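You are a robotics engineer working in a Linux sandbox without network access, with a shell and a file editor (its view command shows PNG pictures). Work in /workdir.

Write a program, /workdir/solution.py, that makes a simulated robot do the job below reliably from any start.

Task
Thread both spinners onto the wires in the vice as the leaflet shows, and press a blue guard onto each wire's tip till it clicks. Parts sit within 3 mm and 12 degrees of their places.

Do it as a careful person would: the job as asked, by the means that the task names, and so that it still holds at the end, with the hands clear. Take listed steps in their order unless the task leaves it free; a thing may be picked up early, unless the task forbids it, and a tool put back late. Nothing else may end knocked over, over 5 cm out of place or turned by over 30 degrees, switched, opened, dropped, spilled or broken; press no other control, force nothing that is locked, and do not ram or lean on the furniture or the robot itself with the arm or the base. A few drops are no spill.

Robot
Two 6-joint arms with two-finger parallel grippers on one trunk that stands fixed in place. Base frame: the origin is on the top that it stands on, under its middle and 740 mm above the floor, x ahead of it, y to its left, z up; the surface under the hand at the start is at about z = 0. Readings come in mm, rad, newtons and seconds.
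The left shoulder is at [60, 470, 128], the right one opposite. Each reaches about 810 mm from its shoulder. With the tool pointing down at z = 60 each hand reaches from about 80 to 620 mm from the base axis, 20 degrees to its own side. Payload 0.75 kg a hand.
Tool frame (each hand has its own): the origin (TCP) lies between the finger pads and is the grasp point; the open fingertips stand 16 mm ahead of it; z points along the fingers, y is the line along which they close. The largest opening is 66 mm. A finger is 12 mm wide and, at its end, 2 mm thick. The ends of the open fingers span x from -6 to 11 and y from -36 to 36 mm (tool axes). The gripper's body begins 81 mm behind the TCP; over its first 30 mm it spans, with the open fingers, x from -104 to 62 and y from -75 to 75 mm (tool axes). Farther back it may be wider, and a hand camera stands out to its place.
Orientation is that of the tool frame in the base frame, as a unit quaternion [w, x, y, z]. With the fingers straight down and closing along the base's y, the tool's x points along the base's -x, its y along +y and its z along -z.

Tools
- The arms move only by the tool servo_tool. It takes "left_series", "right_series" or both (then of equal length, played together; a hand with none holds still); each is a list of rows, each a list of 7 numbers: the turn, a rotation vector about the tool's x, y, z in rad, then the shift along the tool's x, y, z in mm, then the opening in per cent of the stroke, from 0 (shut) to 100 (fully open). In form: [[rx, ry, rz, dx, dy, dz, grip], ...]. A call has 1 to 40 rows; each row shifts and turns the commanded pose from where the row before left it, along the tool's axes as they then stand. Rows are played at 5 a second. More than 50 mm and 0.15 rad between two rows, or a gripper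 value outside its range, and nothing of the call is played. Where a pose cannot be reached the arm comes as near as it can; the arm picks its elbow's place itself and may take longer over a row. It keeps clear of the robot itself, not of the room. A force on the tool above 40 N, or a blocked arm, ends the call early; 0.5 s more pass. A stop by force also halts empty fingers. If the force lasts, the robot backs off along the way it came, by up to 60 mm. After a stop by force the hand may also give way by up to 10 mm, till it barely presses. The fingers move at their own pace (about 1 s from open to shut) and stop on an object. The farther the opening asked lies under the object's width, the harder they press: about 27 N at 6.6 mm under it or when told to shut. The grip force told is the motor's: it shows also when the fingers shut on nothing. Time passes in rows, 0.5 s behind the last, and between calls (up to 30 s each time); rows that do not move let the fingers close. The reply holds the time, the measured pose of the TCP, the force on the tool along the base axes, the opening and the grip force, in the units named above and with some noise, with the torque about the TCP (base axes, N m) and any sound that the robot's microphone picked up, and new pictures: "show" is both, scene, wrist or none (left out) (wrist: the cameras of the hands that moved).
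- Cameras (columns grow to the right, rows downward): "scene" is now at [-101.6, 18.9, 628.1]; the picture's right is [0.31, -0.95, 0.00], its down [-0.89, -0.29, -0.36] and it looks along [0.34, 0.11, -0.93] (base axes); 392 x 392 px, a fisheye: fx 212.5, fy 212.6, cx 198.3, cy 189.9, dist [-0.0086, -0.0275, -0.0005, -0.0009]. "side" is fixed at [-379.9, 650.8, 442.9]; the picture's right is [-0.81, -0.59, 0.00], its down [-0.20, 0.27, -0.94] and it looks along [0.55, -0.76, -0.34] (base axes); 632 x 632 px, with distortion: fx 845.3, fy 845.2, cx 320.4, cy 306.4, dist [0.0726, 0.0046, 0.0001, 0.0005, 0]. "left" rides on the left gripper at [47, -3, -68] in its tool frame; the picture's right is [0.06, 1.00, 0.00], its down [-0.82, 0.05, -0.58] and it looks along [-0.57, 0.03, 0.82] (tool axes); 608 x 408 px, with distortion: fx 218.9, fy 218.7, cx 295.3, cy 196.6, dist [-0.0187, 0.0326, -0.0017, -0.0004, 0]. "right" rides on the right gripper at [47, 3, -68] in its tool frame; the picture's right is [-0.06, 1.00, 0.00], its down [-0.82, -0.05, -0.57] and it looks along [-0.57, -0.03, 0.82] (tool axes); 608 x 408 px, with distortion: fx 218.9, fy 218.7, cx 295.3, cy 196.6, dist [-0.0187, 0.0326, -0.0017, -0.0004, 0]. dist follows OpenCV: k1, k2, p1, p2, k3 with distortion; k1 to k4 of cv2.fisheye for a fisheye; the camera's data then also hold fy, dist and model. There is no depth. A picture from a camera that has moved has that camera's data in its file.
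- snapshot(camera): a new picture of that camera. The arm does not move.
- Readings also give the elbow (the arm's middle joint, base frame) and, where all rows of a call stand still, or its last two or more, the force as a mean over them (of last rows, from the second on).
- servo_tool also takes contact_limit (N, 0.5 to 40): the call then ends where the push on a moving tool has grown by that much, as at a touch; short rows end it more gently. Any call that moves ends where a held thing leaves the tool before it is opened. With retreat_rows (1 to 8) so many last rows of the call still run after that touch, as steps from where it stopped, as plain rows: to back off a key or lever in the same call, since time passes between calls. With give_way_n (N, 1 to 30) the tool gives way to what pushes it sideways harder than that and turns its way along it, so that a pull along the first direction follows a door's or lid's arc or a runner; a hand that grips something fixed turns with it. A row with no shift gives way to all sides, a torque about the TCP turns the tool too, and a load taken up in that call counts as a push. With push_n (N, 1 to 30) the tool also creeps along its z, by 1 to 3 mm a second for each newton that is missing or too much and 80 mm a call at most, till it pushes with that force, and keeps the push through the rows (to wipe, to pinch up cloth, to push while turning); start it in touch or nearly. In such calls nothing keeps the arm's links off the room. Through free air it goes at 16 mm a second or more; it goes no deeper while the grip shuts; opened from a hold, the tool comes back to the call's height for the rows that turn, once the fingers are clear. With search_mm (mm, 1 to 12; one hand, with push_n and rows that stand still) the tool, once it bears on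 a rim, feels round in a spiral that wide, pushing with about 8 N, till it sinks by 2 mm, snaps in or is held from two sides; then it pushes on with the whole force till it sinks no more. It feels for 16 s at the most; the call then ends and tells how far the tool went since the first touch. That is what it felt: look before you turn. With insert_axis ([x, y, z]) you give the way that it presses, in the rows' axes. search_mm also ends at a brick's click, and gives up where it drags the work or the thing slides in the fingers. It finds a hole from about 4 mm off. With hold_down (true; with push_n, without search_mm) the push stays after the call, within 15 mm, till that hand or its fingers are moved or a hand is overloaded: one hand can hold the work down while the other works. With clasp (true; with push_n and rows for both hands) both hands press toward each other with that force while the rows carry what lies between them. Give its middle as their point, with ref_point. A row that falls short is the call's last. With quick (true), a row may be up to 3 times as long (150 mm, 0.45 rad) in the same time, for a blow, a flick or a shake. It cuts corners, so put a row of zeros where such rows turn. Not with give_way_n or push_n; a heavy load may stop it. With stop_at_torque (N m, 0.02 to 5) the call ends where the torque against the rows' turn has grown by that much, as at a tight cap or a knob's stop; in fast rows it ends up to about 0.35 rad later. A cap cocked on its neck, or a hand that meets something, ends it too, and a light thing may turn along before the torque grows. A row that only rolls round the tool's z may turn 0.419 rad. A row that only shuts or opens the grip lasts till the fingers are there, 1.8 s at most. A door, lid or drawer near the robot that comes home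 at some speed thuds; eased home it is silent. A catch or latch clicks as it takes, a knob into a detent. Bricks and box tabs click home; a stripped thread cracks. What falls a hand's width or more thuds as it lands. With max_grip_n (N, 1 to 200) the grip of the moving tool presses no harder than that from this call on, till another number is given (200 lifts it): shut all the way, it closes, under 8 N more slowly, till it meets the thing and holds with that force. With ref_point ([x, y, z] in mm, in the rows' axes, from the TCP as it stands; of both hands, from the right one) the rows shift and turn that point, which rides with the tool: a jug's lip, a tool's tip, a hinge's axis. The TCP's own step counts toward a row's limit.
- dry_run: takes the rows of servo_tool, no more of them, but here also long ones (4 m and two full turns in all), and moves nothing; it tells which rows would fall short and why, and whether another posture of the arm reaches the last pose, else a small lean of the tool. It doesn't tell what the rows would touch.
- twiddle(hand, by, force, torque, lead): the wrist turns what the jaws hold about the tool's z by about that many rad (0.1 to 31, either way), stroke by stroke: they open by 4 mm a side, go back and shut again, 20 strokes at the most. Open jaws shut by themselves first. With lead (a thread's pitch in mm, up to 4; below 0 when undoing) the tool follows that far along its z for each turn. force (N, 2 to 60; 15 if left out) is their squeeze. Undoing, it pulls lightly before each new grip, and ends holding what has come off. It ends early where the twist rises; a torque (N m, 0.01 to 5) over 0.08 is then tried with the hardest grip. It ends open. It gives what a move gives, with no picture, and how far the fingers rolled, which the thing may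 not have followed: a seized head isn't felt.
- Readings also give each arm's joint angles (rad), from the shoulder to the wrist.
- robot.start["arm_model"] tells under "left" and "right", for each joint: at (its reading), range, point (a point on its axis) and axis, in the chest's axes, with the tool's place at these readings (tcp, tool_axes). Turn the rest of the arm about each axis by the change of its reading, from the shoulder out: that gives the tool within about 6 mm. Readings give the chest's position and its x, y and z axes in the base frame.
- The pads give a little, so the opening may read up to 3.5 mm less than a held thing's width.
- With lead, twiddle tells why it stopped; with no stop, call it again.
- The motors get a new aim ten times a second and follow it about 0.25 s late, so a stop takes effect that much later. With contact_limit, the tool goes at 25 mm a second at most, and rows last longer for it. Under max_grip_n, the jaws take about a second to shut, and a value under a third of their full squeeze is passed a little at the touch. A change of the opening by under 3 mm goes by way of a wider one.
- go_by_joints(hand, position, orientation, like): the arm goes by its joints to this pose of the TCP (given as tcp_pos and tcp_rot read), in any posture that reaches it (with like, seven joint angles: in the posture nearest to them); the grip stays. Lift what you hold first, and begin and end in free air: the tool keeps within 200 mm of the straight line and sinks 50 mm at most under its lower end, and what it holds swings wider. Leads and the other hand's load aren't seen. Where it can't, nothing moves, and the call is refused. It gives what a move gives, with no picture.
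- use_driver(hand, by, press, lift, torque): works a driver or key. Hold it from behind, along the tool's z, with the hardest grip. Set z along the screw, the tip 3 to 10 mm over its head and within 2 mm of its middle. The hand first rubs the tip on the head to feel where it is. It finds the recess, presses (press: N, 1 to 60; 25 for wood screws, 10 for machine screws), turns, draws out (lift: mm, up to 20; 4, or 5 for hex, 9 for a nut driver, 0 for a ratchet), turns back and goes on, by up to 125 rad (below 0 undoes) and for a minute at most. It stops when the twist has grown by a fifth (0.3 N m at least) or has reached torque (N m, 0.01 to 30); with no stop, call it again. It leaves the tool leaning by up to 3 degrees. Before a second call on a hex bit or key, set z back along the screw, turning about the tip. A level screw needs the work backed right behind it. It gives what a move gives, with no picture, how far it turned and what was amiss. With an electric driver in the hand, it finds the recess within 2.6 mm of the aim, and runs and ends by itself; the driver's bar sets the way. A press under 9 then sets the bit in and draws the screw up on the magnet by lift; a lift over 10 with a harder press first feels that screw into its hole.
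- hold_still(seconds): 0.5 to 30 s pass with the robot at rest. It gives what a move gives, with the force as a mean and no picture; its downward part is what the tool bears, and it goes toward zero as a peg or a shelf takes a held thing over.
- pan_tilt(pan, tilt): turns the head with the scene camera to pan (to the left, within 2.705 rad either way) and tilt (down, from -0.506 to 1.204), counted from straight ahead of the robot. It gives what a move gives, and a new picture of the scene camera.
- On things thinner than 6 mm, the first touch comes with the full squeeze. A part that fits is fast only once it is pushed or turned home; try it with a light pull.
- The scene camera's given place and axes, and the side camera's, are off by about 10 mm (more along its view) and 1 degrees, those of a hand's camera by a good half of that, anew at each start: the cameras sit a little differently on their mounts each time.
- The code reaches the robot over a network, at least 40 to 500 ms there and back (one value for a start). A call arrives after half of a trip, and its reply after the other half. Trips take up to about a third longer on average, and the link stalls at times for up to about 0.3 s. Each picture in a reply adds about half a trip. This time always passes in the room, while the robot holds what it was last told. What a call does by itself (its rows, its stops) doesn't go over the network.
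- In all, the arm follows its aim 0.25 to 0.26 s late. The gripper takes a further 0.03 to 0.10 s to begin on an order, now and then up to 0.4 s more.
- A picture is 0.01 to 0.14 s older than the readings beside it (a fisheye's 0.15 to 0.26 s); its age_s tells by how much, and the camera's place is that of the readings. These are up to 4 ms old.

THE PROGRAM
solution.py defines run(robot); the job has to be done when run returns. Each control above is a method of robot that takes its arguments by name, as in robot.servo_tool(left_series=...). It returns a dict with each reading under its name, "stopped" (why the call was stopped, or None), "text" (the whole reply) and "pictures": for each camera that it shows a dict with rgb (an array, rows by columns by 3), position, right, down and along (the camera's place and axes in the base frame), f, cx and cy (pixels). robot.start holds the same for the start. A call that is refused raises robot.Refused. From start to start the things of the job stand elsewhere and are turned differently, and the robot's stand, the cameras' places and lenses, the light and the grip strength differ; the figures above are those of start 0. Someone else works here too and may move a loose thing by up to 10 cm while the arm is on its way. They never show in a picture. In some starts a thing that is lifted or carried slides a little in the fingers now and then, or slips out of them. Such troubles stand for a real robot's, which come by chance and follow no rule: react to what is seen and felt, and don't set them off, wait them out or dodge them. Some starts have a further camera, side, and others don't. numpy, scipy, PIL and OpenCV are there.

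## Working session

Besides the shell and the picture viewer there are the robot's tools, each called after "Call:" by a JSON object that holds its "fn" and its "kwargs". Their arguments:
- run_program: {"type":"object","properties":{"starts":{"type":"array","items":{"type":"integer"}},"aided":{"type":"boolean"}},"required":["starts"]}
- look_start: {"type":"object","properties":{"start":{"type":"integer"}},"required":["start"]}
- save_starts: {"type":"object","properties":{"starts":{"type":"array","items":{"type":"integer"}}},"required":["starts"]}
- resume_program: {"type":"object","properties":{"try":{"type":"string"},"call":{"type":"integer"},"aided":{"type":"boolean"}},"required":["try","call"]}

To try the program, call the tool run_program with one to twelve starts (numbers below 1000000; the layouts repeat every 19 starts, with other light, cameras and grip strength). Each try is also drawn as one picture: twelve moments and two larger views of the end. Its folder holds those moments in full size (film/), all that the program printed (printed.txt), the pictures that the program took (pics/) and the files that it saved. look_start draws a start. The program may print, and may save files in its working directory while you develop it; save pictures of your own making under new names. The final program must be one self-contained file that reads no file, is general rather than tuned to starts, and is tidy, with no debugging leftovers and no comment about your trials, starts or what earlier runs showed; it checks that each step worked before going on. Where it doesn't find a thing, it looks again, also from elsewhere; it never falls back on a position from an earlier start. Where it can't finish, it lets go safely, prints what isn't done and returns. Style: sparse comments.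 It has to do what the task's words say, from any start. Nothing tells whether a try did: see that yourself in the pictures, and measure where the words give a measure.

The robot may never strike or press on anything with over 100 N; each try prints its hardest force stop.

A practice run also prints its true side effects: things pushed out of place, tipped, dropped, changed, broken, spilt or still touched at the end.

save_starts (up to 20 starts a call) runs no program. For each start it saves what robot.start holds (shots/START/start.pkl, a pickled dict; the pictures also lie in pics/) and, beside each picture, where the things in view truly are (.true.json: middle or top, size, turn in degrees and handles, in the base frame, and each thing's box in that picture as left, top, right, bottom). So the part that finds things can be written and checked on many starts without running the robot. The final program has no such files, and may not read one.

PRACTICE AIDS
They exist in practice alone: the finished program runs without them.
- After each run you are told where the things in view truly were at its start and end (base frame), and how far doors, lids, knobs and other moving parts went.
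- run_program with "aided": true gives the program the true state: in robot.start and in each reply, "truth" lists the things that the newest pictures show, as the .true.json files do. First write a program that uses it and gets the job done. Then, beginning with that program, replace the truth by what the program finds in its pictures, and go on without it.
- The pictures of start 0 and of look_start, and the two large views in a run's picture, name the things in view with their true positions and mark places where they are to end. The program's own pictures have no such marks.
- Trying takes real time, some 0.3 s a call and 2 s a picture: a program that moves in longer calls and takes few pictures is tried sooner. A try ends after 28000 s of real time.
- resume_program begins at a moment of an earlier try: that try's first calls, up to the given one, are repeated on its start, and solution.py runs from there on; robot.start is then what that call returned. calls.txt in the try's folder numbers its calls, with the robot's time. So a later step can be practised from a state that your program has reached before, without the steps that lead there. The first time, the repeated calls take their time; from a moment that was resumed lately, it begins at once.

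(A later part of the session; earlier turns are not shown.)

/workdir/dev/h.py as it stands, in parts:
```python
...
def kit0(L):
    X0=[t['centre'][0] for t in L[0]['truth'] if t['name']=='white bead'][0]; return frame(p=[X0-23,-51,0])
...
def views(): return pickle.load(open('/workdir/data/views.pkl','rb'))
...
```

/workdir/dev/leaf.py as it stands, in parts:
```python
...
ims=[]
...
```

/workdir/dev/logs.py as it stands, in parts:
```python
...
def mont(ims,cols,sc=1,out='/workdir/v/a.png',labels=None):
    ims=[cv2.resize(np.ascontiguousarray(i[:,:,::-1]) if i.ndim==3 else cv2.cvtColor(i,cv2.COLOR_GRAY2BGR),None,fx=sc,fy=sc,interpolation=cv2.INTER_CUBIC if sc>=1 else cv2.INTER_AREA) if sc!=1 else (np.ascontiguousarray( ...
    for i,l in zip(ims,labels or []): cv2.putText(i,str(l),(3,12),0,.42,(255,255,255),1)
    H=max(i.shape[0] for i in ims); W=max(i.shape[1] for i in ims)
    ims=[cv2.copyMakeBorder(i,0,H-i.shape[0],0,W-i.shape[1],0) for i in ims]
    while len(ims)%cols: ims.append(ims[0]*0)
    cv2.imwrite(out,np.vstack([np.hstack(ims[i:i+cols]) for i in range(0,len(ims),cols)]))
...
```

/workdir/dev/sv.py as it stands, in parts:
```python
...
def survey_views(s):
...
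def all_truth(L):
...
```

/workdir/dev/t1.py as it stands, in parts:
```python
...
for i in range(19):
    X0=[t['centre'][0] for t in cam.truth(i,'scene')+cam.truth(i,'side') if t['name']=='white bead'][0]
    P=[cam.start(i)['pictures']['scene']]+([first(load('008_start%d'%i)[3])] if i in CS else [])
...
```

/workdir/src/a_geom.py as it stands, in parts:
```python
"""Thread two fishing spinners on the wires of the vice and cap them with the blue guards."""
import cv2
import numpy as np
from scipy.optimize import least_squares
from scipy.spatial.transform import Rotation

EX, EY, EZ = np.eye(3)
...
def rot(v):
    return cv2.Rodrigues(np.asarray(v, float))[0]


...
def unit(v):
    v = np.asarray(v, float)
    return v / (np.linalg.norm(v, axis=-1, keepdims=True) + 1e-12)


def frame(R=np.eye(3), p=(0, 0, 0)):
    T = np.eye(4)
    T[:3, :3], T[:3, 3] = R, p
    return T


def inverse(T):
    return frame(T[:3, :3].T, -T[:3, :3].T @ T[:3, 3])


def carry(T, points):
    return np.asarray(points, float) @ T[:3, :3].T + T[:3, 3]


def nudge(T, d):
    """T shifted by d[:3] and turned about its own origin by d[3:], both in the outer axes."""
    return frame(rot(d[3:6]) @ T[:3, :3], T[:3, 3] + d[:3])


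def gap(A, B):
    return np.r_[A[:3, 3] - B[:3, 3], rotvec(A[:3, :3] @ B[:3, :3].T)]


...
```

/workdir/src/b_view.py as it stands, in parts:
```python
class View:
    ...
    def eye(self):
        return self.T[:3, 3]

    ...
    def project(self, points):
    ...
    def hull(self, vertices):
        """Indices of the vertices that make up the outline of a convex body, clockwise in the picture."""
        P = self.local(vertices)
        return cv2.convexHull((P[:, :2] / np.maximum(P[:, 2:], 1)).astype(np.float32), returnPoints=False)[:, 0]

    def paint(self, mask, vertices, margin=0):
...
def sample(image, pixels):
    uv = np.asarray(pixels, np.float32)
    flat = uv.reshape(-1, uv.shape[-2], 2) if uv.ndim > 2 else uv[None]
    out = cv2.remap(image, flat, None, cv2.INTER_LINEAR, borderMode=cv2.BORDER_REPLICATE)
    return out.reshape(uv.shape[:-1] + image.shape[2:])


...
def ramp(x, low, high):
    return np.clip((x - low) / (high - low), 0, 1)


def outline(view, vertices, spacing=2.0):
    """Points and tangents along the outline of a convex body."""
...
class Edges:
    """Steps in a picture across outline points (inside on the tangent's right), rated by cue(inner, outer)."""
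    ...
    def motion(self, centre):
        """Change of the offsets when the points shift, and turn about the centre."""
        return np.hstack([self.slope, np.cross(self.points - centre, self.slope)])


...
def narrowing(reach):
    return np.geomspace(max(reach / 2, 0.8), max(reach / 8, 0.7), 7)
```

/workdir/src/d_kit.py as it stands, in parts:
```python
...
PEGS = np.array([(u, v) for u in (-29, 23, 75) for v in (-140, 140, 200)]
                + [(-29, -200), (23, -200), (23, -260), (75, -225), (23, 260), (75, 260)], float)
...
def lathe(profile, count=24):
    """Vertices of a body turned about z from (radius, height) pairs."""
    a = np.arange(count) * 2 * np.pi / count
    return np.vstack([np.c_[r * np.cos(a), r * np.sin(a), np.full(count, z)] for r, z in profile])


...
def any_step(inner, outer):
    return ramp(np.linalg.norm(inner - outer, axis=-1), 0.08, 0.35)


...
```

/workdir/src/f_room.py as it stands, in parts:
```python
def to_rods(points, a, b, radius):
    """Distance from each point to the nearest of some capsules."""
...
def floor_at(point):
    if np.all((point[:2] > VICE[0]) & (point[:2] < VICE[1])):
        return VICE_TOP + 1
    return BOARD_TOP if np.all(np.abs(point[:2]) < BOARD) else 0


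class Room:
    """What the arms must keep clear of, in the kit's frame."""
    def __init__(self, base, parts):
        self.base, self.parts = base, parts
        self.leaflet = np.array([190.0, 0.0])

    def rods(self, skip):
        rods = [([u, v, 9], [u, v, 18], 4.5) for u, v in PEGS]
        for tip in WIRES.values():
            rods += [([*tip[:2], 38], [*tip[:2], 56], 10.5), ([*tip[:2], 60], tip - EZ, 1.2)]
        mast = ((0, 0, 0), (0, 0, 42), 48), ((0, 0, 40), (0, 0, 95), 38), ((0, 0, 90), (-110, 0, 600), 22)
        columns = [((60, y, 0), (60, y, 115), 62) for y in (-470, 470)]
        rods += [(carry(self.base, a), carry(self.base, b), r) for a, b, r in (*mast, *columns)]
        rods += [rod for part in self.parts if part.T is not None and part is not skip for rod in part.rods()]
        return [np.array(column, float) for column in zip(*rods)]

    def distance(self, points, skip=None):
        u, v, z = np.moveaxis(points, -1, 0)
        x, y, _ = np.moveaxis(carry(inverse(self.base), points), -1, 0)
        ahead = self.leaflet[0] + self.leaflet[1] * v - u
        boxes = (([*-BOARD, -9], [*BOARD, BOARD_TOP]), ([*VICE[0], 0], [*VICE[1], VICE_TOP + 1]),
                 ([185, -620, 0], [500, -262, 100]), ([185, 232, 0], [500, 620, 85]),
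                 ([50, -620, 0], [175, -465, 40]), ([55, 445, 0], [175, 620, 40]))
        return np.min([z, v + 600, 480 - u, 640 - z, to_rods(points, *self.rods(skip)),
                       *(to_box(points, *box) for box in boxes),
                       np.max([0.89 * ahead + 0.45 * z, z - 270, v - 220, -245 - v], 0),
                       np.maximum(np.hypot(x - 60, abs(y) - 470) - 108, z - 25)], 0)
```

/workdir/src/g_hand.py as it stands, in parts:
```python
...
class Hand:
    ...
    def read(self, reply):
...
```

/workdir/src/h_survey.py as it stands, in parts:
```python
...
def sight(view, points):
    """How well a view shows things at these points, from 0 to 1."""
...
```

View /workdir/v/a.png

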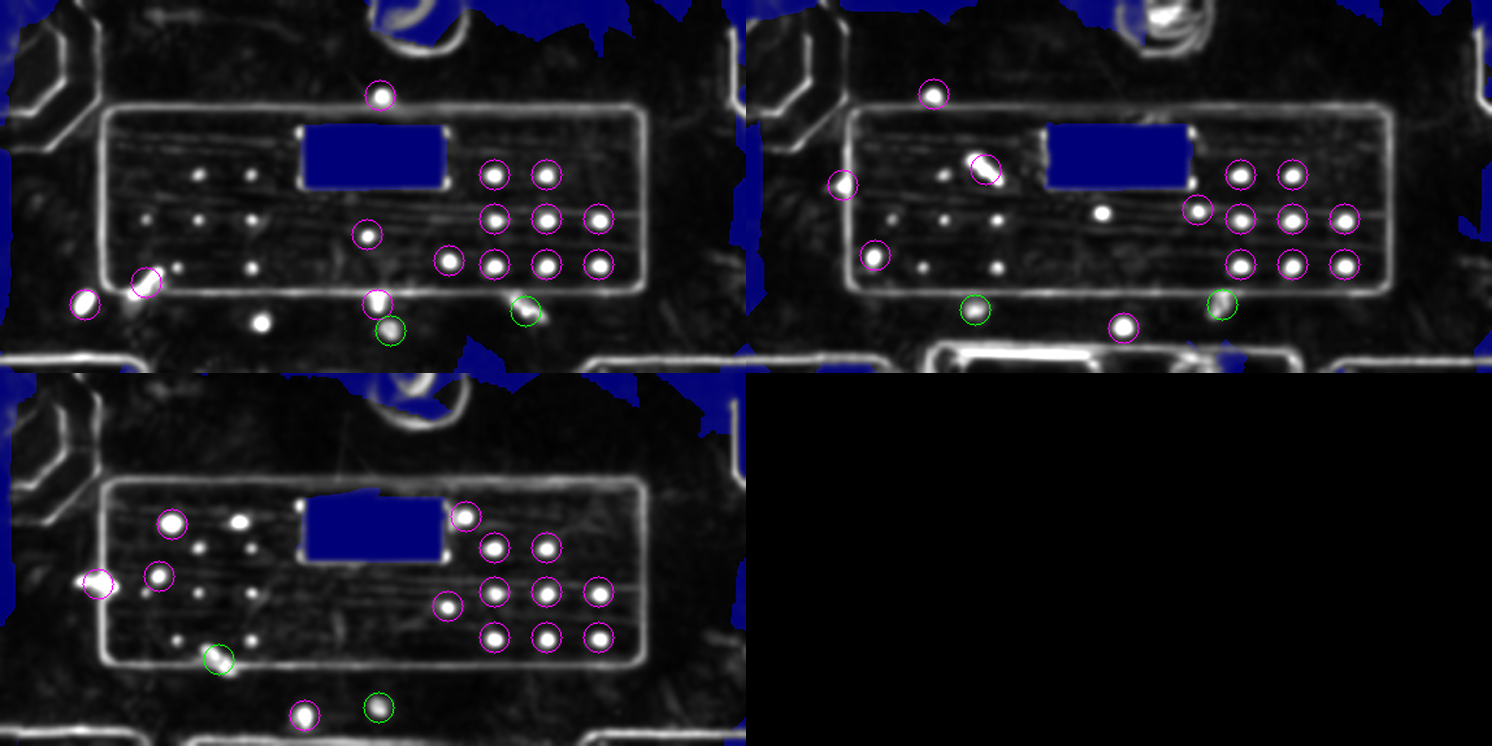

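```bash
cd /workdir; cat dev/leaf.py | head -30; cat > /tmp/t.py <<'E'
from dev.sv import *
u,w=np.mgrid[150:260:1.,-330:330:1.]; G=np.dstack([u,w,0*u]); ims=[]
for s in SS:
    L,V=survey_views(s); tot=np.zeros(u.shape+(3,)); W=np.zeros(u.shape)+1e-6
    for v in V:
        uv=v.project(G); c=sample(v.rgb,uv)
        wt=cv2.resize(sight(v,G[::3,::3].reshape(-1,3)).reshape(G[::3,::3].shape[:2]),u.shape[::-1])
        tot+=wt[...,None]*c; W+=wt
    ims.append(np.clip(tot/W[...,None],0,255).astype(np.uint8))
mont(ims,2,1,labels=SS)
E
python3 -c "exec(open('/tmp/t.py').read())"
```

```text
from dev.h import *
VS=views()
def geo(s):
    u0,a,vl,vr,H=s; d=np.array([np.cos(a),0,np.sin(a)]); A=np.array([u0,vr,1.]); B=np.array([u0,vl,1.])
    C=[A,B,B+d*H,A+d*H]; return np.vstack([np.linspace(a,b,40)[1:-1] for a,b in zip(C,C[1:]+C[:1])]),np.vstack([np.tile(unit(b-a),(38,1)) for a,b in zip(C,C[1:]+C[:1])])
cue=lambda i,o: ramp((i-o).mean(-1),.1,.4)*ramp(warmth(i),.7,.5)
ims=[]
for st in CS:
    Vs=[mkview(d) for d in VS if d['st']==st]; s=np.array([185,60*DEG,195,-225,297.])
    for reach in (10,6,4,3,2):
        P,t=geo(s); G=[];J=[]
        for v in Vs:
            g=Edges(v,P,t,cue,reach)
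            if g.count:
                seen=v.shows(v.project(P)); G.append(g); J.append(np.array([(((geo(s+e*1e-4)[0]-P)/1e-4)[seen]*g.slope).sum(1) for e in np.eye(5)]).T)
        d,I,f=settle(G,J,np.zeros(5),np.diag(np.array([10,.1,10,10,10])**-2.),narrowing(reach)); s=s+d
    print(st,s*[1,57.3,1,1,1],f.mean())
    if st in (3,9,12,16):
        gx,gy=np.meshgrid(np.arange(600,-650,-1.7),np.arange(400,-260,-1.7)); P=np.stack([gy,gx,0*gx],-1); acc=[]
        for v in Vs:
            uv=v.project(P); ok=v.shows(uv)&(np.linalg.norm(P-v.eye,axis=-1)<2*v.eye[2]); acc.append(np.where(ok[...,None],sample(v.rgb,uv),np.nan))
        im=np.nan_to_num(np.nanmedian(acc,0)).astype(np.uint8)
        for y in range(-600,601,100): c=int((600-y)/1.7); cv2.line(im,(c,0),(c,8),(255,255,0),1); cv2.putText(im,str(y),(c-12,20),0,.35,(255,255,0),1)
        for x in range(-200,401,100): c=int((400-x)/1.7); cv2.line(im,(0,c),(8,c),(255,255,0),1); cv2.putText(im,str(x),(10,c+3),0,.35,(255,255,0),1)
        ims.append(im)
mont(ims,2)
```

View /workdir/v/a.png

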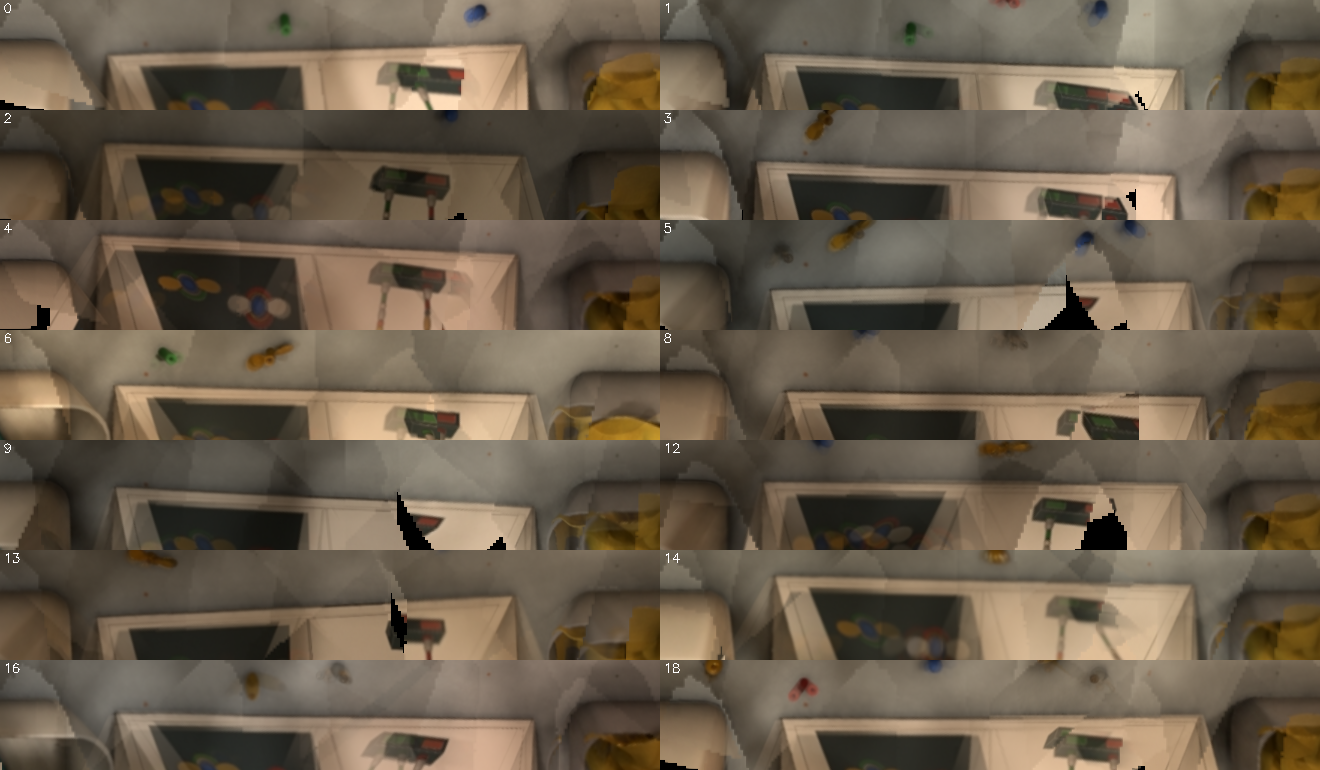

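```bash
cd /workdir; cat > src/e_parts.py <<'E'


class Shape:
    """A kind of part about its middle, the bore along z: convex pieces, and the ends that show a hole."""

    def __init__(self, profile, polar=False, holes=(-1, 1), wings=False):
        self.profile, self.polar, self.holes, self.wings = np.array(profile, float), polar, holes, wings
        self.radius, self.half = self.profile.max(0)
        self.pieces = [lathe(profile, 32)]
        inset = max(self.half - 0.7 * self.radius, 0)
        self.rods = [(-inset * EZ, inset * EZ, self.radius + 0.3)]
        if wings:
            x = [4.5, 7, 10, 13, 16, 19, 21.5, 23.5, 24.4]
            wide = [1.7, 3.6, 5.2, 6.05, 6.46, 6.2, 5.1, 3, 0.5]
            wing = carry(frame(rot(EX * PITCH)), [(a, s * b, z) for a, b in zip(x, wide) for s in (-1, 1) for z in (-0.4, 0.4)])
            self.pieces += [wing, wing * [-1, -1, 1]]
            self.rods += [(s * 14 * EX, s * 19 * EX, 5.6) for s in (-1, 1)] + [(-12 * EX, 12 * EX, 3)]
        self.vertices = np.vstack(self.pieces)

    def resting(self, R, place):
        return frame(R, [*place[:2], floor_at(place) - (self.vertices @ R[2]).min()])

    def attitudes(self, headings):
        """The ways in which it may rest on a level surface."""
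        if self.wings:
            return [rot(EZ * h) @ rot(EX * roll) for h in headings for roll in (0, 0.6, -0.6, 1.6)]
        tilts = (1.75, -1.75) if self.polar else (1.57,)
        return [np.eye(3), rot(EX * np.pi)][:1 + self.polar] + [rot(EZ * h) @ rot(EY * t) for h in headings for t in tilts]


def barrel(half):
    return Shape([(7 - 2.6 * t * t, half * t) for t in np.linspace(-1, 1, 9)])


PITCH = 0.585
SHAPES = {'bead': Shape([(np.sqrt(6.4 ** 2 - z * z), z) for z in np.linspace(-5, 5, 9)]),
          'sleeve': Shape([(5, -9), (5, 9)]), 'brass body': barrel(13), 'silver body': barrel(10),
          'bell': Shape([(8.8, -6.5), (8.8, -4), (8.5, -1), (7.6, 2), (6.1, 4.7), (4, 6.5)], polar=True),
          'blade': Shape([(4.7, -6), (4.7, 6)], wings=True),
          'guard': Shape([(5.7, -8), (6, -6), (6, 5), (4, 8)], polar=True, holes=(-1,))}
HUES = {'red': (1.15, 0.35), 'orange': (0.92, 1.16), 'yellow': (0.31, 1.7), 'brass': (0.41, 1.15), 'green': (-0.3, 0.8),
        'blue': (-0.22, -0.4), 'white': (0.17, 0.25), 'black': (0.25, 0.33), 'silver': (0.21, 0.33)}
LEAFLET = [('red sleeve', 'green sleeve'), ('black bead', 'white bead'), ('brass body', 'silver body'),
           ('yellow bead', 'orange bead'), ('brass bell', 'yellow bead'), ('red bead', 'brass blade'),
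           ('silver blade', 'black bead'), ('red bead', 'blue guard'), ('blue guard',)]


def hue(colour):
    return colour[..., :2] - colour[..., 1:]


def darker(inner, outer):
    return ramp((outer - inner).mean(-1), 0.08, 0.35)


class Part:
    """T is its pose in the kit's frame while it rests, `grip` its pose in the tool frame while it is held."""

    def __init__(self, name):
        self.name, (self.colour, self.kind) = name, name.split()
        self.shape = SHAPES.get(name) or SHAPES[self.kind]
        self.T, self.grip, self.on_peg, self.threaded = None, None, False, False

    def rods(self):
        return [(carry(self.T, a), carry(self.T, b), r) for a, b, r in self.shape.rods]

    def balls(self):
        return np.array([[*carry(self.grip, p), r] for a, b, r in self.shape.rods for p in np.linspace(a, b, 3)])

    def cue(self, inner, outer):
        if self.colour == 'black':
            return darker(inner, outer)
        if self.colour in ('white', 'silver'):
            return ramp(np.linalg.norm(inner - outer, axis=-1), 0.05, 0.25)
        toward = (unit(HUES[self.colour] - hue(outer)) * hue(inner - outer)).sum(-1)
        return np.maximum(ramp(toward, 0.03, 0.22), 0.2 * any_step(inner, outer))

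    def edges(self, view, T, reach):
        pieces, groups = [carry(T, piece) for piece in self.shape.pieces], []
        rings = [view.project(piece[view.hull(piece)]) for piece in pieces] if self.shape.wings else []
        for i, piece in enumerate(pieces):
            points, tangents = outline(view, piece, 1.5)
            free = np.ones(len(points), bool)
            for ring in rings[:i] + rings[i + 1:]:
                side, to = np.roll(ring, -1, 0) - ring, view.project(points)[:, None] - ring
                free &= (side[:, 0] * to[..., 1] - side[:, 1] * to[..., 0]).min(1) < 0
            groups.append(Edges(view, points[free], tangents[free], self.cue, reach))
        for end, (radius, z) in zip((-1, 1), self.shape.profile[[0, -1]]):
            normal = end * T[:3, 2]
            if reach <= 4 and end in self.shape.holes and unit(view.eye - T[:3, 3]) @ normal > 0.35:
                circle = lathe([(1, 0)], 14) @ T[:3, :3].T
                rims = [(2.2, z - 0.7 * end, darker), (radius, z, any_step)][:1 + (self.colour in ('silver', 'brass'))]
                groups += [Edges(view, carry(T, h * EZ) + r * circle, np.cross(circle, normal), cue, reach, 0.6) for r, h, cue in rims]
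        return [g for g in groups if g.count]

    def fit(self, views, guess, spread, reaches, T=None):
        """The pose that lays the part on its edges in the views, the share of them that match, and its covariance."""
        stiffness = np.linalg.inv(spread) if np.ndim(spread) == 2 else np.diag(np.asarray(spread, float) ** -2)
        T, share, information = guess if T is None else T, 0, 0
        for reach in reaches:
            groups = [g for view in views for g in self.edges(view, T, reach)]
            if sum(g.count for g in groups) < 12:
                return T, 0, np.linalg.inv(stiffness)
            step, information, match = settle(groups, [g.motion(T[:3, 3]) for g in groups], gap(guess, T), stiffness,
                                              narrowing(reach))
            T, share = nudge(T, step), match.mean()
        return T, share, np.linalg.inv(stiffness + information)

    def tint(self, views, T):
        """The colour that the views show where the part would be."""
        colours = [np.zeros((0, 3))]
        for view in views:
            inside = np.zeros_like(view.hidden)
            for piece in self.shape.pieces:
                view.paint(inside, carry(T, piece))
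            colours.append(view.rgb[(cv2.erode(inside, None) > 0) & (view.hidden == 0)])
        colours = np.vstack(colours)
        return np.log(np.median(colours, 0) + 12) if len(colours) else np.zeros(3)

    def takes(self, colour):
        """Whether a colour can be this part's."""
        off = {name: np.linalg.norm((hue(colour) - h) * [1.5, 1]) for name, h in HUES.items()}
        return off[self.colour] < min(off.values()) + (0.3 if self.colour in ('brass', 'yellow') else 0.15)

    def settle(self, views, starts, reaches, loose=4.0):
        """The best of some resting poses, fitted to the views, with its share of matching edges."""
        found = []
        for T in starts:
            upright = abs(T[2, 2]) > 0.99 and not self.shape.wings
            spread = [loose, loose, 0.4, 0.01, 0.01, 0.01] if upright else [loose, loose, 1.5, 0.2, 0.2, 0.3]
            found.append(self.fit(views, T, spread, reaches)[:2])
        return max(found, key=lambda f: f[1])
E
cat > src/i_find.py <<'E'


def best_views(views, point, count):
    rated = sorted(((sight(view, point[None])[0], i) for i, view in enumerate(views)), reverse=True)
    return [views[i] for quality, i in rated[:count] if quality > 0.25 * rated[0][0] > 0]


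def from_above(views, points, measure):
    """Mean over the views of something measured on their pictures of a level grid."""
    total, weight = 0, 0.15
    for view in views:
        shown = cv2.resize(sight(view, points[::3, ::3].reshape(-1, 3)).reshape(points[::3, ::3].shape[:2]), points.shape[1::-1])
        if shown.any():
            total, weight = total + shown * measure(np.log(sample(view.rgb, view.project(points)) + 12)), weight + shown
    return np.float32(total / weight + np.zeros(points.shape[:2]))


def find_leaflet(views):
    """The foot of the leaflet as u = a + b v."""
    u, v = np.mgrid[140:245:1.0, -200:170:2.0]
    rise = from_above(views, np.dstack([u, v, 0 * u + 2]), lambda c: np.clip(np.gradient(c[..., 0], axis=0), -0.06, 0.06))
    lines = np.mgrid[155:230:1.0, -0.07:0.071:0.005].reshape(2, -1).T
    score = sample(rise, np.dstack(np.broadcast_arrays(np.arange(u.shape[1]), lines @ [np.ones(u.shape[1]), v[0]] - 140))).mean(1)
    return lines[np.argmax(score)] if score.max() > 0.012 else None


def oddness(colour):
    coarse = np.clip((colour - 2.4) * 78, 0, 255).astype(np.uint8)
    return np.sqrt(np.minimum(np.linalg.norm(np.float32(coarse) - cv2.medianBlur(coarse, 19), axis=-1) / 78, 0.6))


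def spots(views, room):
    """Places where something small lies, each with likely middles and headings if it is a blade."""
    cell = 1.5
    u, v = np.mgrid[-260:230:cell, -460:460:cell]
    points = np.dstack([u, v, 0 * u + 11])
    odd = cv2.GaussianBlur(from_above(views, points, oddness) ** 2, (0, 0), 2)
    odd -= np.maximum(*(median_filter(odd, size) for size in ((1, 71), (71, 1))))
    for place in [*PEGS, *(p.T[:2, 3] for p in room.parts if p.T is not None)]:
        odd *= ramp(np.hypot(u - place[0], v - place[1]), 4, 9)
    peaks = (odd == cv2.dilate(odd, np.ones((9, 9)))) & (odd > 0.06)
    places = points[peaks][np.argsort(-odd[peaks])]
    places = places[room.distance(places + 12 * EZ, fixed=True) > 6][:30]
    bars = np.mgrid[-15:16:3, -15:16:3, 0:np.pi:np.pi / 12].reshape(3, -1).T
    along = np.linspace(-22, 22, 12)[:, None] * np.c_[np.cos(bars[:, 2]), np.sin(bars[:, 2])][:, None]
    for place in places:
        cover = np.sqrt(np.maximum(sample(odd, ((place[:2] + bars[:, None, :2] + along + [260, 460]) / cell)[..., ::-1]), 0))
        yield place, bars[np.argmax(cover.mean(1))] + [*place[:2], 0]


def find_parts(views, room, wanted):
    """Give poses to those of the wanted parts that the views show."""
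    kinds, claims = {part.name: part for part in wanted}.values(), []
    for place, bar in spots(views, room):
        near = best_views(views, place, 4)
        colour = Part('white bead').tint(near, frame(p=place))
        for part in kinds:
            if part.shape.wings:
                starts = [part.shape.resting(R, bar) for R in part.shape.attitudes([bar[2]])]
            else:
                starts = [part.shape.resting(R, place) for R in part.shape.attitudes(np.arange(4) * np.pi / 4)]
            if near and (part.takes(colour) or part.takes(part.tint(near, starts[0]))):
                T, share = part.settle(near, starts, (7, 4, 3))
                if share > 0.2 and part.takes(part.tint(near, T)):
                    claims.append((share * (1.3 if part.shape.wings else 1), part.name, T))
    claims.sort(key=lambda claim: -claim[0])
    for share, name, T in claims:
        part = next((p for p in wanted if p.name == name and p.T is None), None)
        rods = [rod for p in room.parts if p.T is not None for rod in p.rods()]
        if part and not (rods and to_rods(T[None, :3, 3], *map(np.array, zip(*rods)))[0] < 3):
            part.T, part.share = T, share
    return claims
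E
python3 - <<'E'
import re
s=open('/workdir/src/a_geom.py').read()
s=s.replace("from scipy.optimize import least_squares\n","from scipy.ndimage import median_filter\n")
open('/workdir/src/a_geom.py','w').write(s)
s=open('/workdir/src/f_room.py').read()
s=s.replace("def rods(self, skip):","def rods(self, skip, fixed):").replace("if part.T is not None and part is not skip for rod","if part.T is not None and part is not skip and not fixed\n                 for rod").replace("def distance(self, points, skip=None):","def distance(self, points, skip=None, fixed=False):").replace("self.rods(skip))","self.rods(skip, fixed))").replace("np.array([190.0, 0.0])","np.array([160.0, 0.0])")
open('/workdir/src/f_room.py','w').write(s)
E
cat > dev/tf.py <<'E'
from dev.sv import *
def tname(t): w=t['name'].split(); return w[0]+' '+{'weight':'bell'}.get(w[-1],w[-1])
def one(s):
    L,V=survey_views(s); tr=all_truth(L); t0=time.time()
    parts=[Part(n) for step in LEAFLET for n in step]; room=Room(inverse(kit0(L)),parts)
    lf=find_leaflet(V); room.leaflet=lf if lf is not None else room.leaflet
    for p,t in zip(sorted([p for p in parts if p.kind=='bead'],key=lambda p:p.name),sorted([t for t in tr if 'bead' in t['name']],key=lambda t:t['name'])): p.T=frame(p=t['p'])
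    wanted=[p for p in parts if p.kind!='bead']; claims=find_parts(V,room,wanted); out='%d %s %.0fs: '%(s,lf,time.time()-t0)
    for p in wanted:
        if p.T is None: out+='\n   MISSING '+p.name+'\n'; continue
        c=[t for t in tr if tname(t)==p.name]; t=min(c,key=lambda t:np.linalg.norm(t['p']-p.T[:3,3])); e=np.linalg.norm(t['p']-p.T[:3,3]); tilt=np.degrees(np.arccos(np.clip(p.T[2,2],-1,1)))
        if p.kind=='guard' and e>15 and len(c)==1: out+='[g %.2f t%d] '%(p.share,tilt); continue
        dt=abs(tilt-t['tilt']) if p.shape.polar else min(abs(tilt-t['tilt']),abs(180-tilt-t['tilt']))
        rival=max([c[0] for c in claims if c[1]==p.name and np.linalg.norm(c[2][:3,3]-p.T[:3,3])>15 and p.kind!='guard']+[0])
        out+='%s%s %.2f/%.2f e%.1f d%d%s; '%(p.colour[:2],p.kind[:3],p.share,rival,e,dt,' <<<<' if e>3 or dt>12 else '')
    return out
if __name__=='__main__':
    from multiprocessing import Pool
    cv2.setNumThreads(1)
    for o in Pool(2).imap(one,[int(a) for a in sys.argv[1:]] or SS): print(o)
E
export OMP_NUM_THREADS=1 OPENBLAS_NUM_THREADS=1; python3 -m dev.tf
```

```text
0 [198.    -0.03] 14s: resle 0.83/0.00 e0.3 d0; grsle 0.65/0.00 e0.3 d0; brbod 0.57/0.37 e0.4 d0; sibod 0.52/0.44 e0.7 d0; brbel 0.69/0.39 e0.1 d0; brbla 0.72/0.00 e0.9 d4; sibla 0.68/0.48 e0.8 d0; blgua 0.91/0.00 e0.5 d0; blgua 0.87/0.00 e0.9 d0; 
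1 [212.     0.04] 14s: resle 0.79/0.00 e0.5 d0; grsle 0.70/0.00 e0.3 d0; brbod 0.75/0.40 e0.4 d0; sibod 0.68/0.50 e0.5 d0; brbel 0.66/0.52 e2.8 d102 <<<<; brbla 1.06/0.00 e0.6 d0; sibla 0.98/0.47 e0.2 d0; blgua 0.94/0.00 e0.4 d0; [g 0.86 t0] 
2 [189.     0.03] 15s: resle 0.71/0.00 e0.2 d0; grsle 0.62/0.00 e0.3 d0; brbod 0.67/0.43 e0.3 d0; sibod 0.45/0.43 e0.1 d0; brbel 0.76/0.49 e0.3 d0; brbla 0.99/0.26 e0.5 d1; sibla 0.84/0.44 e0.5 d1; blgua 0.93/0.00 e0.5 d0; [g 0.90 t0] 
3 [209.     0.03] 15s: resle 0.82/0.00 e0.3 d0; grsle 0.87/0.00 e0.2 d0; brbod 0.62/0.52 e0.5 d0; sibod 0.44/0.52 e222.0 d87 <<<<; brbel 0.70/0.56 e0.6 d2; brbla 0.98/0.00 e0.6 d0; sibla 0.92/0.49 e1.0 d2; blgua 0.91/0.00 e0.5 d0; [g 0.87 t0] 
4 [175.     0.05] 14s: resle 0.77/0.00 e0.5 d0; grsle 0.71/0.00 e0.4 d0; brbod 0.67/0.33 e0.5 d0; sibod 0.54/0.47 e0.4 d0; brbel 0.78/0.41 e0.2 d0; brbla 0.83/0.00 e0.9 d0; sibla 0.93/0.52 e0.3 d0; blgua 0.96/0.00 e0.4 d0; [g 0.95 t0] 
5 [215.    -0.02] 11s: resle 0.76/0.00 e0.4 d0; grsle 0.83/0.00 e0.8 d0; brbod 0.72/0.56 e0.5 d0; sibod 0.48/0.51 e0.7 d0; brbel 0.78/0.58 e0.7 d0; brbla 1.02/0.31 e1.0 d1; sibla 1.01/0.49 e0.5 d0; [g 0.93 t0] blgua 0.89/0.00 e0.8 d0; 
6 [209.     0.02] 13s: resle 0.79/0.00 e0.4 d2; grsle 0.68/0.00 e0.6 d0; brbod 0.70/0.54 e0.5 d0; sibod 0.44/0.60 e1.2 d0; brbel 0.73/0.60 e0.5 d0; brbla 1.11/0.28 e0.6 d1; sibla 0.92/0.47 e0.8 d1; blgua 0.95/0.00 e0.4 d0; blgua 0.91/0.00 e0.6 d0; 
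8 [212.     0.01] 15s: resle 0.79/0.36 e0.9 d3; grsle 0.80/0.00 e0.4 d0; brbod 0.80/0.54 e2.1 d1; sibod 0.62/0.47 e0.8 d0; brbel 0.81/0.56 e0.2 d0; brbla 1.05/0.39 e0.6 d0; sibla 0.71/0.43 e1.3 d4; [g 0.90 t0] blgua 0.90/0.00 e0.6 d0; 
9 [206.     0.04] 15s: resle 0.83/0.00 e0.7 d1; grsle 0.82/0.00 e0.4 d0; brbod 0.77/0.49 e1.0 d0; sibod 0.51/0.50 e1.3 d0; brbel 0.81/0.58 e0.4 d0; brbla 1.00/0.00 e0.6 d1; sibla 0.86/0.51 e1.8 d1; blgua 0.82/0.00 e0.8 d8; [g 0.82 t0] 
12 [192.   0.] 17s: resle 0.82/0.50 e0.5 d0; grsle 0.75/0.00 e0.3 d0; brbod 0.78/0.45 e0.3 d0; sibod 0.44/0.46 e95.6 d6 <<<<; brbel 0.69/0.48 e0.4 d0; brbla 0.86/0.32 e1.7 d1; sibla 0.77/0.58 e0.4 d0; blgua 0.87/0.00 e0.3 d0; blgua 0.76/0.00 e0.5 d0; 
13 [204.    -0.05] 14s: resle 0.87/0.00 e0.1 d0; grsle 0.84/0.00 e0.2 d0; brbod 0.69/0.52 e0.3 d0; sibod 0.55/0.52 e0.4 d0; brbel 0.79/0.50 e1.1 d2; brbla 0.96/0.29 e0.6 d2; sibla 0.82/0.51 e0.4 d0; [g 0.89 t0] blgua 0.78/0.00 e1.0 d9; 
14 [180.     0.02] 13s: resle 0.67/0.00 e0.3 d0; grsle 0.68/0.00 e0.3 d0; brbod 0.67/0.34 e0.5 d0; sibod 0.44/0.43 e0.4 d0; brbel 0.70/0.53 e1.1 d0; brbla 0.77/0.00 e0.6 d0; sibla 0.62/0.46 e0.5 d1; [g 0.91 t0] blgua 0.86/0.00 e0.2 d0; 
16 [205.     0.02] 13s: resle 0.73/0.00 e0.3 d0; grsle 0.67/0.00 e0.8 d0; brbod 0.64/0.45 e0.6 d0; sibod 0.61/0.50 e0.4 d0; brbel 0.74/0.43 e0.4 d0; brbla 0.87/0.00 e2.0 d0; sibla 0.84/0.38 e0.9 d1; blgua 0.96/0.00 e0.1 d0; [g 0.96 t0] 
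18 [206.   0.] 13s: resle 0.69/0.00 e0.9 d0; grsle 0.78/0.00 e0.3 d0; brbod 0.52/0.40 e2.2 d0; sibod 0.45/0.43 e0.5 d0; brbel 0.67/0.48 e1.6 d0; brbla 1.07/0.00 e0.9 d1; sibla 0.82/0.46 e0.7 d0; blgua 0.96/0.00 e0.9 d0; [g 0.78 t0] 
```

```bash
cd /workdir; cat > /tmp/t.py <<'E'
from dev.tf import *
import dev.h as H
def two(s):
    L,V=survey_views(s); tr=all_truth(L)
    parts=[Part(n) for step in LEAFLET for n in step]; room=Room(inverse(kit0(L)),parts); room.leaflet=find_leaflet(V)
    for p,t in zip(sorted([p for p in parts if p.kind=='bead'],key=lambda p:p.name),sorted([t for t in tr if 'bead' in t['name']],key=lambda t:t['name'])): p.T=frame(p=t['p'])
    out='%d: '%s; b=Part('silver body')
    for place,bar,odd in spots(V,room):
        t=min(tr,key=lambda t:np.linalg.norm(t['p'][:2]-place[:2])); d=np.linalg.norm(t['p'][:2]-place[:2])
        if d<10 and 'silver' not in t['name']: continue
        near=best_views(V,place,4)
        if not near: continue
        T,sh=b.settle(near,[b.shape.resting(R,place) for R in b.shape.attitudes(np.arange(4)*np.pi/4)],(7,4,3))
        if b.takes(b.tint(near,T)): out+='%s(%d,%d) o%.2f s%.2f n%d| '%(tname(t)[:10].upper() if d<28 else '',*place[:2],odd,sh,len(near))
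    return out
from multiprocessing import Pool
for o in Pool(2).imap(two,SS): print(o)
E
sed -i 's/yield place, bars\[np.argmax(cover.mean(1))\] + \[\*place\[:2\], 0\]/yield place, bars[np.argmax(cover.mean(1))] + [*place[:2], 0], sample(odd, [(place[1::-1] + [460, 260]) \/ cell])[0]/; s/for place, bar in spots/for place, bar, odd in spots/' src/i_find.py
export OMP_NUM_THREADS=1 OPENBLAS_NUM_THREADS=1; cp /tmp/t.py dev/tmp.py; python3 -m dev.tmp
```

```text
0: SILVER BOD(-11,-181) o0.32 s0.52 n4| (193,192) o0.25 s0.37 n2| (206,-223) o0.22 s0.31 n2| SILVER BLA(-144,-163) o0.22 s0.44 n4| (100,-305) o0.17 s0.31 n3| (196,77) o0.16 s0.40 n2| (98,305) o0.15 s0.20 n4| (-99,306) o0.11 s0.30 n4| SILVER BLA(-108,-170) o0.10 s0.35 n4| (176,-343) o0.10 s0.21 n2| (-168,105) o0.10 s0.25 n4| (71,405) o0.09 s0.03 n1| (188,-8) o0.09 s0.19 n3| (109,-260) o0.09 s0.14 n4| (196,-50) o0.08 s0.33 n3| (62,-2) o0.08 s0.05 n4| (-108,293) o0.07 s0.22 n3| (187,5) o0.07 s0.20 n2| (-108,-4) o0.07 s0.19 n3| (107,267) o0.06 s0.23 n4| (-141,410) o0.06 s0.22 n3| 
1: SILVER BLA(-84,-163) o0.43 s0.49 n4| SILVER BLA(-62,-149) o0.40 s0.46 n4| SILVER BOD(-65,-208) o0.35 s0.68 n4| (218,191) o0.27 s0.30 n2| (-180,93) o0.21 s0.08 n3| (206,-227) o0.19 s0.36 n2| (100,-304) o0.16 s0.31 n3| (98,305) o0.14 s0.26 n4| (178,-329) o0.13 s0.16 n3| (-113,411) o0.12 s0.14 n3| (-98,-307) o0.11 s0.23 n4| (-210,108) o0.11 s0.10 n2| (107,282) o0.10 s0.19 n4| (4,-388) o0.09 s0.01 n1| (214,-59) o0.09 s0.34 n4| (209,153) o0.08 s0.22 n2| (-176,-37) o0.07 s0.05 n3| (55,50) o0.07 s0.13 n2| (-99,305) o0.07 s0.24 n4| (-260,90) o0.07 s0.12 n1| (73,414) o0.07 s0.10 n1| 
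2: SILVER BLA(-30,-293) o0.36 s0.36 n4| SILVER BLA(-48,-274) o0.34 s0.36 n4| SILVER BOD(-89,-260) o0.29 s0.45 n4| (193,188) o0.29 s0.24 n3| (188,62) o0.20 s0.39 n1| (-179,89) o0.18 s0.18 n2| (181,-224) o0.17 s0.34 n3| (98,306) o0.16 s0.24 n4| (194,77) o0.16 s0.43 n1| (100,-305) o0.14 s0.21 n3| (-99,-305) o0.14 s0.30 n4| (-218,-4) o0.13 s0.18 n1| (-99,303) o0.11 s0.30 n4| (-168,69) o0.10 s0.13 n1| (-203,105) o0.10 s0.08 n3| (-9,-4) o0.09 s0.18 n3| (128,434) o0.06 s0.18 n1| 
3: SILVER BLA(-81,-233) o0.37 s0.52 n4| BRASS BLAD(140,-160) o0.36 s0.41 n3| SILVER BLA(-71,-262) o0.34 s0.43 n4| SILVER BOD(94,-44) o0.27 s0.39 n4| GREEN SLEE(-8,6) o0.24 s0.32 n2| (-177,90) o0.22 s0.08 n3| (100,-304) o0.19 s0.30 n4| (211,179) o0.19 s0.37 n2| (203,-235) o0.16 s0.44 n1| (-167,65) o0.15 s0.10 n3| (98,306) o0.15 s0.18 n4| (-101,-304) o0.13 s0.32 n4| (62,2) o0.11 s0.06 n4| (68,407) o0.10 s0.07 n1| (208,62) o0.09 s0.37 n2| (178,-337) o0.09 s0.18 n3| (-216,108) o0.08 s0.12 n4| (-99,305) o0.08 s0.31 n4| (0,-386) o0.08 s0.02 n1| (107,278) o0.08 s0.20 n4| (107,-89) o0.08 s0.20 n4| 
4: BRASS BLAD(44,-197) o0.44 s0.36 n4| (179,69) o0.31 s0.32 n3| (182,183) o0.29 s0.33 n3| SILVER BLA(-38,-319) o0.24 s0.47 n4| SILVER BOD(100,75) o0.23 s0.54 n3| SILVER BLA(-33,-301) o0.21 s0.44 n4| (-179,90) o0.17 s0.13 n4| SILVER BLA(-30,-284) o0.17 s0.35 n4| (-101,-305) o0.16 s0.32 n3| (101,-304) o0.15 s0.24 n3| (100,306) o0.15 s0.20 n4| (176,-59) o0.13 s0.31 n3| (-215,108) o0.10 s0.11 n3| (176,-340) o0.09 s0.14 n3| (110,-265) o0.09 s0.18 n2| (164,-179) o0.08 s0.31 n3| (107,290) o0.08 s0.21 n4| (44,-322) o0.08 s0.18 n4| (-99,305) o0.07 s0.30 n4| (-191,410) o0.07 s0.18 n1| (73,405) o0.07 s0.02 n1| 
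5: SILVER BLA(-8,-197) o0.41 s0.51 n4| SILVER BLA(-17,-170) o0.40 s0.40 n4| SILVER BOD(176,-211) o0.27 s0.48 n3| (209,195) o0.24 s0.31 n3| (220,-220) o0.18 s0.35 n2| (100,306) o0.16 s0.27 n3| (-99,305) o0.15 s0.26 n4| (100,-304) o0.14 s0.13 n3| (-99,-304) o0.12 s0.27 n4| (65,405) o0.08 s0.06 n1| (64,-52) o0.08 s0.07 n3| (209,54) o0.08 s0.24 n1| (202,161) o0.07 s0.19 n3| (-95,36) o0.07 s0.24 n2| (-260,-197) o0.07 s0.06 n1| (109,-190) o0.07 s0.22 n4| (-206,-185) o0.06 s0.02 n1| (-6,-26) o0.06 s0.22 n2| 
6: BRASS BLAD(161,-49) o0.38 s0.37 n4| SILVER BLA(-96,-259) o0.36 s0.60 n4| SILVER BOD(-84,-185) o0.32 s0.44 n4| SILVER BLA(-74,-242) o0.30 s0.51 n4| (208,-217) o0.23 s0.37 n2| (208,197) o0.18 s0.29 n3| (-185,93) o0.17 s0.19 n3| (215,206) o0.16 s0.18 n3| (-111,411) o0.15 s0.16 n2| (100,305) o0.14 s0.21 n4| (-210,-241) o0.12 s0.13 n1| (-101,-305) o0.12 s0.32 n3| (208,81) o0.09 s0.37 n2| (-99,303) o0.08 s0.30 n4| (215,83) o0.08 s0.34 n2| (118,429) o0.07 s0.41 n1| (-92,-325) o0.07 s0.21 n3| (-219,107) o0.06 s0.13 n2| (73,-91) o0.06 s0.04 n4| 
8: SILVER BLA(128,176) o0.38 s0.36 n4| SILVER BLA(118,164) o0.28 s0.47 n4| (215,213) o0.24 s0.32 n2| SILVER BOD(146,23) o0.22 s0.62 n4| SILVER BOD(155,21) o0.22 s0.62 n4| (-182,95) o0.21 s0.10 n3| (98,-305) o0.19 s0.33 n3| (98,306) o0.16 s0.24 n4| (-101,-305) o0.14 s0.32 n4| (209,90) o0.13 s0.38 n2| (212,-206) o0.13 s0.36 n2| (-204,105) o0.12 s0.28 n3| (124,435) o0.11 s0.31 n1| (-111,410) o0.09 s0.11 n3| (107,267) o0.09 s0.22 n4| (197,-44) o0.08 s0.25 n4| (205,188) o0.08 s0.28 n2| (203,173) o0.08 s0.25 n2| (-192,411) o0.07 s0.16 n2| (0,-386) o0.07 s0.01 n2| (-99,305) o0.07 s0.25 n4| 
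9: (217,204) o0.29 s0.38 n2| BRASS BLAD(130,-137) o0.28 s0.50 n4| SILVER BOD(-128,-23) o0.26 s0.51 n3| SILVER BLA(-24,-307) o0.24 s0.30 n4| (229,-253) o0.21 s0.23 n2| BRASS BODY(100,-304) o0.19 s0.18 n4| (206,182) o0.16 s0.19 n4| BLUE GUARD(-95,50) o0.16 s0.39 n1| (-99,305) o0.15 s0.32 n4| (100,306) o0.13 s0.30 n4| (199,-214) o0.12 s0.40 n2| (-101,-304) o0.12 s0.25 n4| (70,-5) o0.09 s0.12 n2| (191,-40) o0.09 s0.25 n2| (68,398) o0.08 s0.04 n1| (185,-184) o0.08 s0.19 n3| (88,3) o0.08 s0.22 n2| (101,15) o0.07 s0.16 n2| (-99,159) o0.07 s0.14 n3| (205,56) o0.06 s0.23 n1| (107,-185) o0.06 s0.17 n4| (-2,-25) o0.06 s0.17 n2| 
12: BRASS BLAD(149,30) o0.31 s0.36 n4| SILVER BOD(122,134) o0.31 s0.40 n4| SILVER BLA(100,-185) o0.25 s0.33 n4| (194,74) o0.24 s0.44 n1| SILVER BLA(88,-200) o0.24 s0.46 n4| (194,189) o0.22 s0.24 n3| SILVER BLA(112,-179) o0.22 s0.32 n4| (100,-304) o0.17 s0.22 n3| (191,-226) o0.16 s0.37 n2| (98,306) o0.16 s0.20 n4| (-99,305) o0.14 s0.32 n4| (221,-254) o0.12 s0.36 n1| (73,399) o0.10 s0.02 n1| (109,269) o0.07 s0.21 n4| BRASS BLAD(178,6) o0.07 s0.24 n3| (181,-163) o0.07 s0.19 n3| (194,-164) o0.07 s0.27 n3| (100,21) o0.06 s0.16 n4| (-108,5) o0.06 s0.20 n4| 
13: SILVER BLA(-17,-238) o0.35 s0.52 n4| SILVER BLA(-2,-233) o0.34 s0.35 n4| SILVER BOD(92,-238) o0.32 s0.55 n4| BRASS BLAD(158,-163) o0.29 s0.45 n3| SILVER BLA(16,-223) o0.26 s0.31 n4| (194,182) o0.24 s0.33 n3| (215,-232) o0.20 s0.34 n2| (100,-304) o0.16 s0.25 n4| (100,306) o0.15 s0.21 n4| (-99,305) o0.15 s0.30 n4| (-101,-304) o0.14 s0.30 n4| (-65,-92) o0.12 s0.17 n4| (68,-7) o0.11 s0.05 n2| (-92,53) o0.10 s0.30 n2| (107,2) o0.09 s0.19 n3| (190,41) o0.09 s0.24 n2| (217,-175) o0.09 s0.29 n3| (-78,-101) o0.07 s0.12 n4| (109,-188) o0.07 s0.21 n4| (127,435) o0.07 s0.22 n1| (64,411) o0.06 s0.01 n1| (184,152) o0.06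 s0.15 n2| 
14: (182,83) o0.25 s0.33 n2| SILVER BOD(127,-166) o0.25 s0.44 n4| SILVER BLA(116,120) o0.23 s0.34 n4| (184,200) o0.22 s0.29 n4| SILVER BLA(127,113) o0.21 s0.43 n4| (187,101) o0.17 s0.35 n2| (98,-305) o0.13 s0.21 n3| (98,306) o0.13 s0.18 n4| (-99,-304) o0.13 s0.21 n4| (-179,92) o0.11 s0.10 n3| (107,276) o0.10 s0.20 n4| (-93,35) o0.10 s0.28 n1| (107,-83) o0.08 s0.17 n4| (-222,107) o0.08 s0.24 n3| (-98,305) o0.08 s0.30 n4| (-93,50) o0.07 s0.34 n1| (-60,93) o0.07 s0.24 n3| 
16: BRASS BLAD(8,-334) o0.34 s0.33 n4| SILVER BLA(94,-182) o0.34 s0.31 n4| SILVER BOD(158,8) o0.28 s0.61 n4| (206,198) o0.27 s0.33 n3| SILVER BLA(115,-166) o0.26 s0.38 n4| (100,-305) o0.18 s0.25 n3| (-182,95) o0.15 s0.17 n2| (203,81) o0.14 s0.24 n4| (-101,-304) o0.14 s0.33 n4| (100,305) o0.14 s0.16 n4| (-207,107) o0.12 s0.10 n3| (-213,-247) o0.07 s0.04 n2| (0,-386) o0.07 s0.00 n2| (65,-38) o0.06 s0.05 n4| (109,263) o0.06 s0.21 n4| 
18: SILVER BLA(77,71) o0.31 s0.27 n4| SILVER BLA(76,62) o0.30 s0.36 n4| (205,209) o0.27 s0.28 n3| (205,86) o0.26 s0.43 n2| SILVER BOD(164,107) o0.23 s0.45 n3| (-179,90) o0.22 s0.28 n3| (-168,69) o0.15 s0.13 n2| (98,305) o0.15 s0.19 n4| (-99,-304) o0.14 s0.21 n4| (206,-206) o0.14 s0.37 n2| (100,-304) o0.14 s0.17 n3| (-210,107) o0.09 s0.11 n2| (-191,410) o0.08 s0.16 n1| (-99,305) o0.08 s0.25 n4| (4,-388) o0.07 s0.00 n1| (194,183) o0.07 s0.16 n3| (109,39) o0.06 s0.23 n2| (62,-38) o0.06 s0.05 n4| 
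```

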